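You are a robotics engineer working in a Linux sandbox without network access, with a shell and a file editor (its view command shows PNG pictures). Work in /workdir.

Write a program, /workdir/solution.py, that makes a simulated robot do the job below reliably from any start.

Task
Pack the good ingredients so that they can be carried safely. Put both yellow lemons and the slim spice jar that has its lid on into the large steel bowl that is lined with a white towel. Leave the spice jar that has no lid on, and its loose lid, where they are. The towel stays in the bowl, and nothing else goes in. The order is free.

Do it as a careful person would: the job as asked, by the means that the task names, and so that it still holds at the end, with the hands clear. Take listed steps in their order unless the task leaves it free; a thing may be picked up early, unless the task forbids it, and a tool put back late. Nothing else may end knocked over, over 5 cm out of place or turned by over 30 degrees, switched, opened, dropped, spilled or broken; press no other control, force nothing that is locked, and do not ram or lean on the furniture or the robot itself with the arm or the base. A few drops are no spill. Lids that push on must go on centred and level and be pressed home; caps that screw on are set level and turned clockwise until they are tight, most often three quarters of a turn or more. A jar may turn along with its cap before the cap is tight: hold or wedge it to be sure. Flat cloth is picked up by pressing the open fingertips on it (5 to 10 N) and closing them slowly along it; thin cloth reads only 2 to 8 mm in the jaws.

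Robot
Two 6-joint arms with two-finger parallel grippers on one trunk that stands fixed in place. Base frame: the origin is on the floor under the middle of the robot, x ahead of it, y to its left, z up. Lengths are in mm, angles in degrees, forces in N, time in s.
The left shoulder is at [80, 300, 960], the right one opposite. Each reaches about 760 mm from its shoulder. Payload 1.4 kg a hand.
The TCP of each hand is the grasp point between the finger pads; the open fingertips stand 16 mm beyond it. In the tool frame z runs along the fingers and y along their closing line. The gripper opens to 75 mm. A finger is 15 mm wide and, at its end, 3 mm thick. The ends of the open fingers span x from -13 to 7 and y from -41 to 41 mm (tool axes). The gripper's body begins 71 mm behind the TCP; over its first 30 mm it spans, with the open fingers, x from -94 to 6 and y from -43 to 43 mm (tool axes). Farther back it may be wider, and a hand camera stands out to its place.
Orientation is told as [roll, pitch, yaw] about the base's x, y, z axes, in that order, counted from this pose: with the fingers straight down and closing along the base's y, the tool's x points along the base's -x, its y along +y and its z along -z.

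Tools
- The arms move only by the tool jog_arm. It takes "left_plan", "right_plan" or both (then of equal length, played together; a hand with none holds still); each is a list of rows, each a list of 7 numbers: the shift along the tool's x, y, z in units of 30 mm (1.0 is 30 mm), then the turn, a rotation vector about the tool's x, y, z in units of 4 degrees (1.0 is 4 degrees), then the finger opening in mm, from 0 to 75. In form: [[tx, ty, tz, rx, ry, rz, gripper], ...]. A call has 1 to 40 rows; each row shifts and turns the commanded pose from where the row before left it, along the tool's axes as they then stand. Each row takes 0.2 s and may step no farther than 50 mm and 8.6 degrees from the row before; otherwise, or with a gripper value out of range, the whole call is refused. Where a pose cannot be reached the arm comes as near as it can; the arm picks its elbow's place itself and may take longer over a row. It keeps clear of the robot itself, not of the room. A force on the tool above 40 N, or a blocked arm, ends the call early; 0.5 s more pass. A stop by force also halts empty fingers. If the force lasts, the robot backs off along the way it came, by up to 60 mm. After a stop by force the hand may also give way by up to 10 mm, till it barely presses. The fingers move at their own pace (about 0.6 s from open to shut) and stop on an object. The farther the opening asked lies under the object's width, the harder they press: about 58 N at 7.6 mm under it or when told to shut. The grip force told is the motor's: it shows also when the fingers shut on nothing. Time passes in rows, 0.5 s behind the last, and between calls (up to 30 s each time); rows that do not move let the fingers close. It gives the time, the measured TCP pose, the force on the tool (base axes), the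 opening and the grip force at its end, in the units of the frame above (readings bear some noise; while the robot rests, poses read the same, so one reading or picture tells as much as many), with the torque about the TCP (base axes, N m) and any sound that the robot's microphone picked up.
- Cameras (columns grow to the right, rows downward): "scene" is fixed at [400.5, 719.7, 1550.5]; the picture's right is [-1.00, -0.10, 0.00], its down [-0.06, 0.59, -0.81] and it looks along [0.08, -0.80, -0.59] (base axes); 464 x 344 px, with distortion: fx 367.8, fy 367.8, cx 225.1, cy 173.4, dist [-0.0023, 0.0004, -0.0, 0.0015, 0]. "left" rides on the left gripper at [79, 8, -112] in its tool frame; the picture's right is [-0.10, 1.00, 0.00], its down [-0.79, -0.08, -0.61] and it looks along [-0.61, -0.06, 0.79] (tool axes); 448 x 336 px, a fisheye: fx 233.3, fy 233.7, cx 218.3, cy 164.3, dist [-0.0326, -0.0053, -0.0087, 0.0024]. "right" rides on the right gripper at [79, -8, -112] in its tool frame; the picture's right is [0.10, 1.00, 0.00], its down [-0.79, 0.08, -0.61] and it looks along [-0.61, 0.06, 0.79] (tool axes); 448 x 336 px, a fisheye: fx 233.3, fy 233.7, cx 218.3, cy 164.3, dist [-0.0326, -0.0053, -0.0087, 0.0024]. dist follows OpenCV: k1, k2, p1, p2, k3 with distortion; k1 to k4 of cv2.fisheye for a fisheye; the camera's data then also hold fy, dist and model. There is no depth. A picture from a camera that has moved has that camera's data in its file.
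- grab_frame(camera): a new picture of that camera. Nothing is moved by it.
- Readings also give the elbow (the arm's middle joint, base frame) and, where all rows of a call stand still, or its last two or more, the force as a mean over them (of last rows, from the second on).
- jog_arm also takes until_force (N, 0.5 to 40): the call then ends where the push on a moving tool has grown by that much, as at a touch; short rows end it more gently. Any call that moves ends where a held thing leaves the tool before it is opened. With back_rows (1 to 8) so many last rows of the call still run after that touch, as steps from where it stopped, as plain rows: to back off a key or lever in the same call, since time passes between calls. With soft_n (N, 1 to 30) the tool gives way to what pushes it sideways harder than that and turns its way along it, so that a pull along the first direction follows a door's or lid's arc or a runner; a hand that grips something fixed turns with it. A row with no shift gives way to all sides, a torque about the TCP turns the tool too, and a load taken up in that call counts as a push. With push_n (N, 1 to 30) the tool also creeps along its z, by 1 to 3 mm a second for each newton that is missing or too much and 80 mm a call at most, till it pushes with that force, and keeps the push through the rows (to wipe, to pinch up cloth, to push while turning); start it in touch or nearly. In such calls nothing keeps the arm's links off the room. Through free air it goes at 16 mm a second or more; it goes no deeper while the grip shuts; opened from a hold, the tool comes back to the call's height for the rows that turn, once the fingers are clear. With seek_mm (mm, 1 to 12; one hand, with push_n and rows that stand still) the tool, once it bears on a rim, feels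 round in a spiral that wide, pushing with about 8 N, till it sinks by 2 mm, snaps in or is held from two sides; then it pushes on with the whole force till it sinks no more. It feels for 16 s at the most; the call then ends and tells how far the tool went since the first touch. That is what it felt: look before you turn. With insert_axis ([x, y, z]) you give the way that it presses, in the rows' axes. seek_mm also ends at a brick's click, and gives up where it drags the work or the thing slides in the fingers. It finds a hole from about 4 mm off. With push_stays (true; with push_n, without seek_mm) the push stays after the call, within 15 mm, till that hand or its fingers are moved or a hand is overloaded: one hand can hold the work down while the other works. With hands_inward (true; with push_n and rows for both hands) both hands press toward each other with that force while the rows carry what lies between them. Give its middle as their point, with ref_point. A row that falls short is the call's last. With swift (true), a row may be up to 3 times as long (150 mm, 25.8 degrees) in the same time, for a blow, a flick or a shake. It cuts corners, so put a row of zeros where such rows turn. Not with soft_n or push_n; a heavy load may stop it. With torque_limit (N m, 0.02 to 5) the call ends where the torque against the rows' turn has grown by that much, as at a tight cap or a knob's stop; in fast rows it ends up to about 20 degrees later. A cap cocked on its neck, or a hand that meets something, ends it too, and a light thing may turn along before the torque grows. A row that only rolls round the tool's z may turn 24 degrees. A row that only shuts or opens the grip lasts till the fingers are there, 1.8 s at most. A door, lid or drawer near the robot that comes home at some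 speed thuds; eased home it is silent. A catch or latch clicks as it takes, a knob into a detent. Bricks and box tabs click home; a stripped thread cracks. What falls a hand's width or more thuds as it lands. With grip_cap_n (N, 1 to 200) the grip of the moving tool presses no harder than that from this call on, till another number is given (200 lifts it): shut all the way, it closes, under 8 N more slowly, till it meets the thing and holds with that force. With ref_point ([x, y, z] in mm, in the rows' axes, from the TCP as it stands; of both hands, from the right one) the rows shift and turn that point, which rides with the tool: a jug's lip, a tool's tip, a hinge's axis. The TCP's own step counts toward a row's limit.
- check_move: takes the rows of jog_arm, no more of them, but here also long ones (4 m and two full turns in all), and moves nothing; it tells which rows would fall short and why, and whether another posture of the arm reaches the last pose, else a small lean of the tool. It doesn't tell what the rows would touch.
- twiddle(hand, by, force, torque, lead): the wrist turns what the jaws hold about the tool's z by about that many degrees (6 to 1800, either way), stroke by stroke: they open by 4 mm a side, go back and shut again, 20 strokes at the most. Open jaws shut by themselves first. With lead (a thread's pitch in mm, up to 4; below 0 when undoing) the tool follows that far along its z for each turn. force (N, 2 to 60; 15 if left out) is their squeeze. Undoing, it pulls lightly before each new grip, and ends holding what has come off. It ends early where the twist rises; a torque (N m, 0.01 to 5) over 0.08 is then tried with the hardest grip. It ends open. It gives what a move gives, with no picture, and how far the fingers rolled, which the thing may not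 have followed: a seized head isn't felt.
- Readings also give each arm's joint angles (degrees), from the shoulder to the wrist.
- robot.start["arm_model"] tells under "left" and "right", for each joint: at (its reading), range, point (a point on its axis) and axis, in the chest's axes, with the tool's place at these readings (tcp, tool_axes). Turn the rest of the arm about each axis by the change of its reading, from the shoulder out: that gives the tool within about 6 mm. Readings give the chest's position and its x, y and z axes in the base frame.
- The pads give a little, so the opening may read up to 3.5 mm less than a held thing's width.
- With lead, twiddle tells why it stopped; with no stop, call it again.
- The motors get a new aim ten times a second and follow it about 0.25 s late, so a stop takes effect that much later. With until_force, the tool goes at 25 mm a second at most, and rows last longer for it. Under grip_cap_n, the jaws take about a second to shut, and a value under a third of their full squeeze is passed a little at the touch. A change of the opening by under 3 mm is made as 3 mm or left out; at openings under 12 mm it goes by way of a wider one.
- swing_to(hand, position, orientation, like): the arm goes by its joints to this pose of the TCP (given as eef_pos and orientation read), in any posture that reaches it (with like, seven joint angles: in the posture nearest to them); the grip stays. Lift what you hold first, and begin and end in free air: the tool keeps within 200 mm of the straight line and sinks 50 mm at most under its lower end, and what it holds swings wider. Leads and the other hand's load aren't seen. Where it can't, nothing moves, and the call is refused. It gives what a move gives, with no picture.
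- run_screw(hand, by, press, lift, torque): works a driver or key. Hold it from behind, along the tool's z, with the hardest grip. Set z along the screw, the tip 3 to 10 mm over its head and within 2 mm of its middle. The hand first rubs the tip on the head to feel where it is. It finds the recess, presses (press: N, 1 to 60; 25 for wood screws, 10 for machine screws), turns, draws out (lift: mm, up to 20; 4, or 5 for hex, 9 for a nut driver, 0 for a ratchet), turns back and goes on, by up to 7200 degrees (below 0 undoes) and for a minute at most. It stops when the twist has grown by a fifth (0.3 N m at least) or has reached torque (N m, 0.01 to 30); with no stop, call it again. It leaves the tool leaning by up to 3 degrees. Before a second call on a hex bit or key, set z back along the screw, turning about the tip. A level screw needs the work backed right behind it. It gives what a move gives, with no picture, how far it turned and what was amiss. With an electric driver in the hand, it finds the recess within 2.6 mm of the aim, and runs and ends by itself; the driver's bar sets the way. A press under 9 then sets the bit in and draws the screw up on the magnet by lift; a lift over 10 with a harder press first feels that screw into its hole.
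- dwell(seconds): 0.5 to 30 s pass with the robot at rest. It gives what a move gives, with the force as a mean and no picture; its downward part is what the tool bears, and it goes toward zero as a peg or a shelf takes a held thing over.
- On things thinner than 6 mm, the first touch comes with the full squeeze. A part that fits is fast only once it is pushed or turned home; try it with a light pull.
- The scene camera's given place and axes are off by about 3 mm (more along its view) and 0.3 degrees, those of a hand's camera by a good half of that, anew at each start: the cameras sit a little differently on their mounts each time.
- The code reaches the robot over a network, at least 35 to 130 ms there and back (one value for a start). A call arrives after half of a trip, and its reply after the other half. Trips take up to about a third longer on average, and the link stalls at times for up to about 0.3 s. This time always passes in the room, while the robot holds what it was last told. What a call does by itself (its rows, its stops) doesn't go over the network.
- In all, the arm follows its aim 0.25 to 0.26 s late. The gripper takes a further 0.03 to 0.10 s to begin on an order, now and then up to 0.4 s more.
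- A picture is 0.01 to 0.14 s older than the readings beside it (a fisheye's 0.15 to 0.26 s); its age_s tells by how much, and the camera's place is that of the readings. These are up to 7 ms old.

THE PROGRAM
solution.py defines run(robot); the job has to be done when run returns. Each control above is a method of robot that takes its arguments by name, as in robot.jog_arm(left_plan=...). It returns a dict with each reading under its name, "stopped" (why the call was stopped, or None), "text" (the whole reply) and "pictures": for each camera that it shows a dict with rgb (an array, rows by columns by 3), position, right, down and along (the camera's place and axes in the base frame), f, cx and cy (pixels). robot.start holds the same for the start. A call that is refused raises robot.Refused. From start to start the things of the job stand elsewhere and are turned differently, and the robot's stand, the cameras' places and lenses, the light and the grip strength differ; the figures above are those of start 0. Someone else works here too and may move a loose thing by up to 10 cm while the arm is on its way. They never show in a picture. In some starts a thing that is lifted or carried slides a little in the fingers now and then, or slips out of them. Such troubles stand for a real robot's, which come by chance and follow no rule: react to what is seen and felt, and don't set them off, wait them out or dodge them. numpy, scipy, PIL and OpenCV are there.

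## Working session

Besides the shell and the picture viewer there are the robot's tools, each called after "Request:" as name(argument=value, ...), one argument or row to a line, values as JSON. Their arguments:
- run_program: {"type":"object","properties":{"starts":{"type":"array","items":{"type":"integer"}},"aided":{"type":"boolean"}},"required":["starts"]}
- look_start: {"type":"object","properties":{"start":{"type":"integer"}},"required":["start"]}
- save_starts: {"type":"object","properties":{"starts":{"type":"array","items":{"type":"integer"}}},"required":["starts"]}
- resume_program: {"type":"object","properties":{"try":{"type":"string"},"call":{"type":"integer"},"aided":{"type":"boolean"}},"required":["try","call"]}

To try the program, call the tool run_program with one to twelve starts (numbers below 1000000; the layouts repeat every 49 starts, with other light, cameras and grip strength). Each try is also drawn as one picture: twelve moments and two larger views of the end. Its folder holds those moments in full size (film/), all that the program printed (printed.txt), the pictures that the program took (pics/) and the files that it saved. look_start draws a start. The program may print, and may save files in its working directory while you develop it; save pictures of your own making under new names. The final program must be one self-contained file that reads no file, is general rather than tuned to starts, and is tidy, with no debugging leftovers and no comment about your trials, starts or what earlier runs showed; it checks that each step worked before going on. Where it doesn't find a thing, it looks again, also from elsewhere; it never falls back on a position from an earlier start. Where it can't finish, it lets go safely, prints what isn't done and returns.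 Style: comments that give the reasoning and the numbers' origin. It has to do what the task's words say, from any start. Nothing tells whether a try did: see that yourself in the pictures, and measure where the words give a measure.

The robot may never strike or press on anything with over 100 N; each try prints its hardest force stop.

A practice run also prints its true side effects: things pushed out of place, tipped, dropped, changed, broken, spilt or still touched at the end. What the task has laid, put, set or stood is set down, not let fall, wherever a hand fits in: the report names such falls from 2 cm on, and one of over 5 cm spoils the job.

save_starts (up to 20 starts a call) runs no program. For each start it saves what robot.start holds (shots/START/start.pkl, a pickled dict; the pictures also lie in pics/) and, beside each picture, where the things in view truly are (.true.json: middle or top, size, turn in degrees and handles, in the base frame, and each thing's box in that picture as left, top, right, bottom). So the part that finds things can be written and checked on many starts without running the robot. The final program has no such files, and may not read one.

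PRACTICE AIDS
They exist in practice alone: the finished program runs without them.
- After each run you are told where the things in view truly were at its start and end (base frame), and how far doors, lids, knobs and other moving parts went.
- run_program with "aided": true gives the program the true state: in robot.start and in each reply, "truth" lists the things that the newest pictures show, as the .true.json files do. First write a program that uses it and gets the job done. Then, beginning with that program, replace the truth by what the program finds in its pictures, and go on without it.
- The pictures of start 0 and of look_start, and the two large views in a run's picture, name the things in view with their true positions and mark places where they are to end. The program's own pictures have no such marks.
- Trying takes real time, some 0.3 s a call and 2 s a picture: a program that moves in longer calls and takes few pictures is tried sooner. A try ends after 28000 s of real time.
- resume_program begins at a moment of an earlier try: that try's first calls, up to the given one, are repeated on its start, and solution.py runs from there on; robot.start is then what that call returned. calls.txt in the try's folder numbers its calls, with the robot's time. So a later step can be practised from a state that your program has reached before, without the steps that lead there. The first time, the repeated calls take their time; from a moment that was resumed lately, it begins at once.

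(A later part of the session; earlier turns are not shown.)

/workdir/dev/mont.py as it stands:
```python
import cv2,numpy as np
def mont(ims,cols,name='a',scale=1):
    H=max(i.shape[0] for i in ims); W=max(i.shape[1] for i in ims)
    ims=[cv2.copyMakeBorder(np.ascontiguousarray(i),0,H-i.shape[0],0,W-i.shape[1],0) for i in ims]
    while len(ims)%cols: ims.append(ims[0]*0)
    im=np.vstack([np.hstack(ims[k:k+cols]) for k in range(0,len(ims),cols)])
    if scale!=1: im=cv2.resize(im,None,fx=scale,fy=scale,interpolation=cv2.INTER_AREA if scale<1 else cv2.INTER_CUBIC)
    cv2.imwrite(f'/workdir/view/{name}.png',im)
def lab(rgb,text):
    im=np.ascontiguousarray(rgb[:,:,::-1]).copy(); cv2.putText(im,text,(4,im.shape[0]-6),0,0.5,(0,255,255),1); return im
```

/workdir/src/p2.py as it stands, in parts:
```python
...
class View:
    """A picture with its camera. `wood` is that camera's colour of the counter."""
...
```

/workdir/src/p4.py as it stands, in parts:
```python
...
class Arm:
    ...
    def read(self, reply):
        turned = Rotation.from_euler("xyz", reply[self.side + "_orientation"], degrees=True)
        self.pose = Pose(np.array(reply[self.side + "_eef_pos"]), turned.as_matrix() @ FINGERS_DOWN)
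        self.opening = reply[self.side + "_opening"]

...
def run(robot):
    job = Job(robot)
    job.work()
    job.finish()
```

```bash
cd /workdir; cut -c1-235 runs/007_start8/notes.txt | grep -v 'T scene' | sed 's/\[0\. 0\. 1\.\]/UP/g'
```

```text
   3.0 #1 reach left 0 [ 292.3  378.6 1079.5] [-0.4 -0.4 -4.4] 1.25
   6.0 #2 reach right 0 [ 300.  -244.3 1078.4] [ 1.  -0.7 -3.4] 0.66
   7.2 #3 reach left 0 [ 330.  320. 1125.] [-0.5  0.8 -0.9] 0.55
   8.7 #4 reach right 0 [ 330. -320. 1125.] [-3.4  0.   0.7] 0.67
   8.7 #6   T left  oreg[387,272,925] lemo[549,336,903] lemo[574,-242,903] lid[387,272,969] lid[650,-280,884] cumi[670,-200,925] stee[530,0,937] whit[526,-1,919]
   8.7 #7   T right  oreg[387,272,925] lemo[549,336,903] lemo[574,-242,903] lid[387,272,969] lid[650,-280,884] cumi[670,-200,925] stee[530,0,937] whit[526,-1,919]
   8.7 #7 survey 0 [ 530.8   -2.2 1000. ] 0.80 (jar [403.3 262.3 912.9] UP 69) (lemon [547.6 335.6 903.8] [-0.5  0.9  0. ] 16) (lemon [ 573.4 -243.7  905.4] [-1.   0.1  0. ] 18) (loose lid [ 651.9 -279.4  882.9] UP 21)
  15.6 #8 reach left 0 [ 328.8  270.5 1081.6] [ 1.5 -0.4  6.1] 1.00
  17.9 #9 reach left 0 [328.8 270.5 964.3] [ 0.7 -1.5  2.1] 0.71
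  17.9 #10   T left  oreg[387,272,925] lemo[549,336,903] lemo[574,-242,903] lid[387,272,969] stee[530,0,937] whit[526,-1,919] lid[650,-280,884] cumi[670,-200,925]
  17.9 #10 sight left (jar [387.6 271.4 930.3] UP 50) (lemon [553.2 336.5 906.1] [-0.4  0.9  0. ] 49) (loose lid [690.1 573.8 893.7] UP 70) (lemon [ 628.6 -343.8  912.9] [-0.2  1.   0. ] 74)
  17.9 #10 grasp 0 False (28 0 0 55 198 -1 5 0 0) UP
  20.4 #12 reach left 1 [345.6 276.  958.8] [-0.2  0.1 -1.6] 0.36
  20.4 #13   T left  oreg[387,272,925] lemo[549,336,903] lemo[574,-242,903] lid[387,272,969] whit[526,-1,919] stee[530,0,937] lid[650,-280,884] cumi[670,-200,925]
  20.4 #13 sight left (jar [387.  273.9 930.8] UP 53) (lemon [549.7 339.4 906.3] [-0.3  1.   0. ] 44) (loose lid [704.1 584.2 892.1] UP 71) (lemon [ 664.4 -406.6  907.7] [-0.2  1.   0. ] 81)
  20.4 #13 grasp 1 False (28 0 0 55 198 -1 5 0 0) UP
  22.7 #14 reach left 0 [385.8 274.  930.5] [-1.4  1.2  0.8] 0.29
  25.5 #15 closed 41.9
  28.5 #16 reach left 0 [ 386.7  274.3 1117.6] [-2.5  0.6 -7.1] 1.40
  28.5 #16 release (18 0 -33 21 100 931 931 912 922 -63)
  36.2 #20 reach left 3 [ 533.4    7.4 1100.5] [-0.1 -0.3 -1.7] 0.28
  36.2 #21   T left  oreg[577,28,1076] lemo[549,336,903] lemo[574,-242,903] lid[540,10,1092] stee[530,0,937] whit[526,-1,919] cumi[670,-200,925] lid[650,-280,884] whit[895,131,982] big[910,15,935] biga[910,9,898]
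  36.2 #21 aim ([ 528.7   -3.4 1000. ] [0.7 0.9 0. ] -8.0 0.52)
  38.2 #23 reach left 1 [ 531.3    6.1 1098.5] [-0.1  0.5  2. ] 0.37
  38.2 #24   T left  oreg[576,28,1078] lemo[549,336,903] lemo[574,-242,903] lid[538,10,1094] stee[530,0,937] whit[526,-1,919] cumi[670,-200,925] lid[650,-280,884] whit[895,131,982] big[910,15,935] biga[910,9,898]
  38.2 #24 aim ([ 528.4   -4.7 1000. ] [0.2 0.7 0. ] -8.6 0.53)
  51.4 #39 lower left [546.1  -8.9 982.7] 917.8 [-4.3  4.   1.3 -0.2 -2.2  1.9  0.7  2.1 -5.5  6.1 -5.9  0.3  5.   4.6]
  54.8 #41 reach left 1 [ 546.1   -8.9 1098.9] [-0.8  0.7 -1.8] 0.14
  54.8 #41 release (0 -36 -63 33 -130 943 943 915 943 -55)
  64.9 #43 reach left 1 [ 512.7  -30.7 1100.4] [ 0.3 -0.2  1.6] 0.43
  64.9 #44   T left  oreg[503,-84,1085] lemo[549,336,903] lemo[574,-242,903] lid[510,-41,1094] stee[531,0,937] whit[526,-1,919] cumi[670,-200,925] lid[650,-280,884] big[910,15,935] whit[895,131,982] biga[910,9,898]
  64.9 #44 aim ([ 525.2    0.2 1000. ] [2.  1.3 0. ] -8.1 0.59)
  66.1 #45 reach left 0 [ 508.2  -25.5 1103.3] [-0.5  0.6 -3. ] 0.57
  66.1 #46   T left  oreg[497,-78,1085] lemo[549,336,903] lemo[574,-242,903] lid[505,-35,1092] stee[531,0,937] whit[526,-1,919] cumi[670,-200,925] lid[650,-280,884] big[910,15,935] whit[895,131,982] biga[910,9,898]
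  66.1 #46 aim ([ 525.5   -0.2 1000. ] [2.  1.2 0. ] -8.6 0.54)
  72.7 #53 lower left [ 520.5  -34.2 1043.3] 929.4 [-2.   0.5 -0.4  1.6  2.1  5.9]
  74.3 #54 reach left 0 [ 520.5  -34.2 1098. ] [ 1.5  0.2 -9.5] 1.23
  74.3 #54 release (-31 -18 -63 15 -130 943 943 911 941 -52)
  77.1 #56 reach left 1 [ 478.9   -7.7 1096.3] [-1.6  1.   1.8] 0.35
  77.1 #57   T left  oreg[469,-53,1071] lemo[549,336,903] lemo[574,-242,903] lid[476,-13,1090] stee[531,0,937] whit[526,-1,919] cumi[670,-200,925] lid[650,-280,884]
  77.1 #57 aim ([ 525.1   -2.8 1000. ] [1.8 1.1 0. ] -6.0 0.63)
  78.3 #58 reach left 0 [ 478.1  -10.1 1097.2] [-0.3  1.3 -2.1] 0.65
  78.3 #59   T left  oreg[469,-56,1069] lemo[549,336,903] lemo[574,-242,903] lid[476,-15,1087] stee[531,0,937] whit[526,-1,919] cumi[670,-200,925] lid[650,-280,884]
  78.3 #59 aim ([ 525.6   -3.4 1000. ] [1.5 0.8 0. ] -6.4 0.58)
  92.1 #75 lower left [500.6 -20.5 978.4] 927.0 [ 4.4 -1.2  3.  -0.9  0.7 -2.8 -3.2  4.4 -0.5 -0.4  0.1  1.6  3.7  2.   3.3]
  92.1 #76   T left down oreg[489,-64,951] lemo[549,336,903] lemo[574,-242,903] lid[499,-25,972] stee[516,-14,943] whit[512,-12,922] cumi[670,-200,925] lid[650,-280,884] big[910,15,935] biga[910,9,898] whit[895,131,982]
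  93.5 #78   T left open oreg[515,-21,921] lemo[549,336,903] lemo[574,-242,903] stee[519,-2,937] whit[514,8,909] lid[514,24,921] cumi[670,-200,925] lid[650,-280,884] big[910,15,935] biga[910,9,898] whit[895,131,982]
  95.4 #79 withdrawn [-6.6  6.3 41.4]
  97.5 #80 reach left 0 [ 492.6  -17.1 1095.7] [  1.4  -2.  -10.8] 1.65
  98.7 #81 reach left 0 [ 465.2   60.  1115.6] [2.4 0.1 0.7] 1.04
  98.7 #82   T left  oreg[516,-21,921] lemo[549,336,903] lemo[574,-242,903] stee[519,-2,937] lid[514,24,921] whit[514,8,909] cumi[670,-200,925] lid[650,-280,884]
  98.7 #82 inspect ([ 515.2   -5.4 1000. ] 0.59) 0 1 (jar [-20.9 -17.3 922. ] [0.3 1.  0. ])
 104.6 #83 reach left 0 [ 330.  320. 1125.] [-4.9 -1.6  4. ] 0.99
 104.6 #85   T left  oreg[516,-21,921] lemo[549,336,903] lemo[574,-242,903] lid[514,24,921] lid[650,-280,884] stee[519,-2,937] cumi[670,-200,925] whit[514,8,909]
 104.6 #86   T right  oreg[516,-21,921] lemo[549,336,903] lemo[574,-242,903] lid[514,24,921] lid[650,-280,884] stee[519,-2,937] cumi[670,-200,925] whit[514,8,909]
 104.6 #86 survey 0 [ 519.2   -4.6 1000. ] 0.73 (lemon [547.8 336.4 903.7] [-0.5  0.9  0. ] 16) (lemon [ 573.4 -243.6  905.5] [-1.   0.1  0. ] 17) (loose lid [ 651.9 -279.7  883. ] UP 21) (open jar [863.2 288.9 944.6] [0. 0. 1.
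 111.7 #87 reach right 0 [ 538.8 -240.2 1077.4] [ 0.1 -2.7  9.6] 1.44
 113.9 #88 reach right 0 [ 538.8 -240.2  986.5] [ 1.5  0.9 -2.7] 0.52
 113.9 #89   T right  oreg[516,-21,921] lemo[549,336,903] lemo[574,-242,903] cumi[670,-200,925] lid[650,-280,884] stee[519,-2,937] whit[514,8,909] lid[514,24,921] smal[850,-328,927]
 113.9 #89 sight right (lemon [ 548.6 -250.7  938.2] [-0.9  0.5  0. ] 54)
 113.9 #89 grasp 0 True (21 0 0 23 478 36 0 0 2) [-0.9  0.5  0. ]
 118.0 #90 reach right 0 [ 540.3 -239.3 1077.4] [ 1.5  0.7 -7.1] 1.11
 119.9 #91 reach right 0 [ 515.5 -231.4 1079.9] [ 0.7 -0.1  2.7] 0.76
 121.3 #92 reach right 0 [ 515.5 -231.4 1017.6] [-1.7 -0.8  4.5] 0.82
 121.3 #93   T right  oreg[516,-21,921] lemo[549,336,903] lemo[574,-242,903] cumi[670,-200,925] lid[650,-280,884] stee[519,-2,937] whit[514,8,909] lid[514,24,921] smal[850,-328,927]
 121.3 #93 sight right (lemon [ 546.3 -236.9  945. ] [-0.9  0.4  0. ] 58)
 121.3 #93 grasp 0 False (21 5 0 23 480 36 0 0 6) [-0.9  0.4  0. ]
 126.4 #96 reach right 2 [ 526.2 -225.9  987.4] [-0.3  0.4 -2.9] 0.49
 126.4 #97   T right  oreg[516,-21,921] lemo[549,336,903] lemo[574,-242,903] cumi[670,-200,925] lid[650,-280,884] stee[519,-2,937] whit[514,8,909] lid[514,24,921] smal[850,-328,927]
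 126.4 #97 sight right (lemon [ 555.2 -238.9  928.9] [-1.   0.3  0. ] 49)
 126.4 #97 grasp 1 False (21 5 0 23 481 35 0 0 2) [-0.9  0.4  0. ]
 130.7 #99 reach right 1 [ 544.4 -233.   945.4] [-0.9 -0.5 -2.2] 0.11
 130.7 #100   T right  oreg[516,-21,921] lemo[549,336,903] lemo[574,-242,903] lid[650,-280,884] cumi[670,-200,925] stee[519,-2,937] whit[514,8,909] lid[514,24,921] smal[850,-328,927] biga[910,9,898] big[910,15,935]
 130.7 #100 sight right (lemon [ 567.  -242.6  911.9] [-1.   0.2  0. ] 42)
 130.7 #100 grasp 2 False (21 5 0 23 484 35 0 0 2) [-0.9  0.4  0. ]
 135.9 #103 reach right 2 [ 563.6 -240.7  908.2] [ 2.3  0.2 -0.6] 0.20
 138.1 #104 closed 55.6
 142.2 #106 reach right 1 [ 564.3 -240.9 1081.9] [-2.   0.2 -0.9] 0.49
 142.2 #106 release (46 19 33 33 70 940 940 935 940 -54)
 148.1 #109 reach right 2 [ 547.9   12.  1104. ] [-0.1  0.6  0. ] 0.27
 148.1 #110   T right  oreg[516,-21,921] lemo[549,336,903] lemo[557,7,1098] stee[519,-2,937] lid[514,24,921] whit[514,8,909] cumi[670,-200,925] lid[650,-280,884] whit[895,131,982] big[910,15,935] biga[910,9,898]
 148.1 #110 aim ([ 514.2    5.4 1000. ] [-1.4  0.3  0. ] -7.9 0.31)
 149.3 #111 reach right 0 [ 543.3   21.9 1101.9] [ 1.8 -1.4 -3.2] 0.33
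 149.3 #112   T right  oreg[516,-21,921] lemo[549,336,903] lemo[555,15,1091] stee[519,-2,937] lid[514,24,921] whit[514,8,909] cumi[670,-200,925] lid[650,-280,884] whit[895,131,982] big[910,15,935] biga[910,9,898]
 149.3 #112 aim None
 149.3 #112 release (59 -24 44 24 -100 943 943 939 947 -49)
 160.2 #114 reach right 1 [ 564.7  -30.  1102.7] [-0.8  0.4 -1.8] 0.55
 160.2 #115   T right  oreg[516,-21,921] lemo[549,336,903] lemo[557,-19,1091] stee[519,-2,937] lid[514,24,921] whit[514,8,909] cumi[670,-200,925] lid[650,-280,884] big[910,15,935] whit[895,131,982] biga[910,9,898] smal[850,-328,927]
 160.2 #115 aim None
 160.2 #115 release (0 64 24 30 100 955 955 948 953 -40)
 173.0 #117 reach right 0 [ 500.8   65.3 1104.5] [-1.6 -1.1 -1.4] 0.88
 173.0 #118   T right  oreg[516,-21,921] lemo[549,336,903] lemo[504,56,1090] stee[519,-2,937] lid[514,24,921] whit[514,8,909] cumi[670,-200,925] whit[895,131,982] lid[650,-280,884] big[910,15,935]
 173.0 #118 aim ([ 528.    -4.6 1000. ] [-0.4 -1.9  0. ] 1.42 0.34)
 177.8 #123 reach right 3 [ 514.7   56.3 1103. ] [ 1.2  0.3 -4.9] 0.69
 177.8 #124   T right  oreg[516,-21,921] lemo[549,336,903] lemo[519,51,1086] stee[519,-2,937] lid[514,24,921] whit[514,8,909] cumi[670,-200,925] whit[895,131,982] lid[650,-280,884] big[910,15,935] biga[910,9,898]
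 177.8 #124 aim ([ 526.5   -9.3 1000. ] [-1.9 -1.3  0. ] -1.91 0.38)
 195.7 #145 lower right [535.   71.6 948.8] 946.3 [ 0.5  0.3  0.1  0.3 -2.2  1.6  1.7 -3.6  2.6  0.2 -4.2  2.2  3.8 -0.8 -2.2  1.5  3.6 -0.3  2.4  5.9]
 195.7 #146   T right down oreg[516,-22,920] lemo[549,336,903] lemo[538,62,938] lid[514,22,917] whit[514,8,906] stee[519,-2,937] cumi[670,-200,925] whit[895,131,982] lid[650,-280,884] big[910,15,935] biga[910,9,898]
 197.1 #148   T right open oreg[515,-25,920] lemo[549,336,903] lemo[535,60,935] lid[512,19,917] stee[519,-2,937] whit[513,5,905] cumi[670,-200,925] whit[895,131,982] lid[650,-280,884] big[910,15,935] biga[910,9,898]
 199.2 #149 withdrawn [-12.1  -7.   19.5]
 201.4 #150 reach right 0 [ 523.6   64.2 1098.8] [ 1.  -2.1  5.4] 0.44
 203.2 #151 reach right 0 [ 461.   -54.3 1119.3] [ 1.7  4.7 -1.3] 0.78
 203.2 #152   T right  oreg[516,-26,921] lemo[549,336,903] lemo[535,60,934] stee[519,-2,937] lid[513,18,919] whit[513,4,906] cumi[670,-200,925] lid[650,-280,884]
 203.2 #152 inspect ([ 517.5  -10.5 1000. ] 0.61) 1 1 (lemon [  2.4  66.4 975.4] [-0.1  1.   0. ]) (jar [-21.4 -20.8 922. ] [0.3 1.  0. ])
 208.4 #153 reach right 0 [ 330. -320. 1125.] [-5.5 -2.4  0.9] 0.71
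 208.4 #155   T left  oreg[516,-26,921] lemo[549,336,903] lemo[535,60,934] lid[650,-280,884] lid[513,18,919] stee[519,-2,937] cumi[670,-200,925] whit[513,4,906]
 208.4 #156   T right  oreg[516,-26,921] lemo[549,336,903] lemo[535,60,934] lid[650,-280,884] lid[513,18,919] stee[519,-2,937] cumi[670,-200,925] whit[513,4,906]
 208.4 #156 survey 0 [ 532.8   -3.  1000. ] 0.63 (lemon [547.7 336.2 903.7] [-0.5  0.9  0. ] 16) (loose lid [ 651.8 -279.4  882.9] UP 21)
 213.6 #157 reach left 0 [ 524.3  370.7 1085. ] [-1.6  1.7  5.1] 0.93
 215.8 #158 reach left 0 [524.3 370.7 981.3] [ 2.5 -0.3  1.9] 0.79
 215.8 #159   T left  oreg[516,-26,921] lemo[549,336,903] lemo[535,60,934] lid[513,18,919] whit[513,4,906] stee[519,-2,937] lid[650,-280,884] cumi[670,-200,925] whit[895,131,982]
 215.8 #159 sight left (lemon [548.8 338.7 906. ] [-0.5  0.9  0. ] 28)
 215.8 #159 grasp 0 False (21 5 0 28 471 -62 0 0 8) [-0.5  0.9  0. ]
 220.0 #162 reach left 2 [533.7 360.6 946.2] [-0.3 -1.  -0.1] 0.16
 220.0 #163   T left  oreg[516,-26,921] lemo[549,336,903] lemo[535,60,934] lid[513,18,919] whit[513,4,906] stee[519,-2,937] lid[650,-280,884] cumi[670,-200,925] whit[895,131,982]
 220.0 #163 sight left (lemon [549.7 335.8 905.2] [-0.5  0.9  0. ] 26)
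 220.0 #163 grasp 1 False (21 5 0 28 471 -61 0 0 4) [-0.5  0.9  0. ]
 223.2 #165 reach left 1 [542.  347.1 920.7] [-1.3 -1.7 -1.3] 0.67
 223.2 #166   T left  oreg[516,-26,921] lemo[549,336,903] lemo[535,60,934] lid[513,18,919] whit[513,4,906] stee[519,-2,937] lid[650,-280,884] whit[895,131,982] cumi[670,-200,925]
 223.2 #166 sight left (lemon [548.9 336.9 904.3] [-0.6  0.8  0. ] 26)
 223.2 #166 grasp 2 False (21 5 0 28 470 -61 0 0 4) [-0.5  0.9  0. ]
 227.0 #169 reach left 2 [547.  339.8 900.3] [ 0.  -0.4 -2.4] 0.54
 229.4 #170 closed 52.5
 233.4 #172 reach left 1 [ 547.5  339.6 1084.8] [-0.6 -0.9  4.8] 0.63
 233.4 #172 release (59 -24 -13 45 80 952 949 952 961 -35)
 240.2 #174 reach left 1 [ 581.4  -11.3 1105.4] [-1.  -0.2  2.9] 0.26
 240.2 #175   T left  oreg[516,-26,921] lemo[576,-19,1108] lemo[535,60,934] stee[519,-2,937] lid[513,18,919] whit[513,4,906] cumi[670,-200,925] lid[650,-280,884] whit[895,131,982] big[910,15,935] biga[910,9,898]
 240.2 #175 aim ([ 522.8  -10.  1000. ] [ 0.4 -0.3  0. ] -5.5 0.41)
 243.1 #178 reach left 2 [ 571.5  -17.9 1106. ] [-1.   0.2 -3.2] 0.96
 243.1 #179   T left  oreg[516,-26,921] lemo[567,-23,1102] lemo[535,60,934] stee[519,-2,937] lid[513,18,919] whit[513,4,906] cumi[670,-200,925] lid[650,-280,884] big[910,15,935] whit[895,131,982] biga[910,9,898]
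 243.1 #179 aim ([ 523.1  -13.5 1000. ] [ 0.1 -0.6  0. ] -5.3 0.40)
 260.2 #199 lower left [585.9 -31.2 952. ] 953.4 [ 1.  -1.   3.2 -0.7 -1.1  1.3 -1.7  2.9 -1.6  1.   3.3 -3.2  1.6 -4.2  4.5 -2.1 -0.2  6.   2.2]
 260.2 #200   T left down oreg[516,-26,920] lemo[583,-37,952] lemo[535,60,934] stee[519,-3,937] whit[513,4,905] lid[513,18,919] cumi[670,-200,925] lid[650,-280,884] big[910,15,935] biga[910,9,898] whit[895,131,982] smal[850,-328,927]
 261.5 #202   T left open oreg[515,-27,920] lemo[586,-7,936] lemo[539,58,933] stee[520,-3,937] whit[513,4,904] lid[514,17,919] cumi[670,-200,925] lid[650,-280,884] big[910,15,935] biga[910,9,898] whit[895,131,982] smal[850,-328,927]
 263.4 #203 withdrawn [-16.9   1.9  21.3]
 265.6 #204 reach left 0 [ 570.2  -28.5 1101.5] [-2.4  1.7 -3. ] 0.78
 268.6 #205 reach left 0 [ 447.9   31.4 1115.6] [ 1.2 -0.6  6.3] 1.52
 268.6 #206   T left  oreg[515,-28,920] lemo[581,-15,930] lemo[539,58,933] stee[520,-4,937] lid[513,17,919] whit[512,3,904] cumi[670,-200,925] lid[650,-280,884]
 268.6 #206 inspect ([ 519.7   -9.1 1000. ] 0.44) 2 2 (lemon [ 66.4 -18.1 913.8] [-0.3  1.   0. ]) (lemon [ 18.9  60.8 917.3] [-0.7  0.7  0. ]) (jar [-13.4 -24.  922. ] [0.3 1.  0. ])
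 276.9 #207 reach left 0 [ 330.  320. 1125.] [3.  2.8 4. ] 1.21
 276.9 #209   T left  oreg[515,-28,920] lemo[581,-15,930] lemo[539,58,933] lid[650,-280,884] lid[513,17,919] stee[520,-4,937] cumi[670,-200,925] whit[512,3,904]
 276.9 #210   T right  oreg[515,-28,920] lemo[581,-15,930] lemo[539,58,933] lid[650,-280,884] lid[513,17,919] stee[520,-4,937] cumi[670,-200,925] whit[512,3,904]
 276.9 #210 survey 0 [ 523.1  -13.5 1000. ] None (loose lid [ 651.9 -279.7  883. ] UP 22)
```

```bash
cd /workdir/dev; cat > v6.py <<'E'
import pickle,sys,glob
from mont import *
for f in ('p1','p2'): exec(open(f'/workdir/src/{f}.py').read())
def load(run): return pickle.load(open(glob.glob(f'/workdir/runs/{run}')[0]+'/log.pkl','rb'))
def woods(L):
    W={}
    for e in L:
        if e['cam'] not in W: W[e['cam']]=View(e['pic'],e['cam']!='scene').wood
    return W
if __name__=='__main__':
    ims=[]; mode=sys.argv[1]
    for a in sys.argv[2:]:
        if '_' in a: L=load(a); W=woods(L); run=a; continue
        for e in L:
            if str(e['n'])==a or e['tag']==a:
                ims.append(lab(e['pic']['rgb'],f"{run[-7:]} {e['n']} {e['tag']}"))
                if mode!='rgb':
                    v=View(e['pic'],e['cam']!='scene',W[e['cam']]); m=np.dstack([v.woodness*160]*3).astype(np.uint8); m[v.yellow]=(255,255,0); m[v.green]=(0,255,0); ims.append(lab(m,''))
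    mont(ims[:20],4)
E
python3 v6.py m 007_start8 21 59 89 97 112 115 152 208
```

```text
(no output)
```

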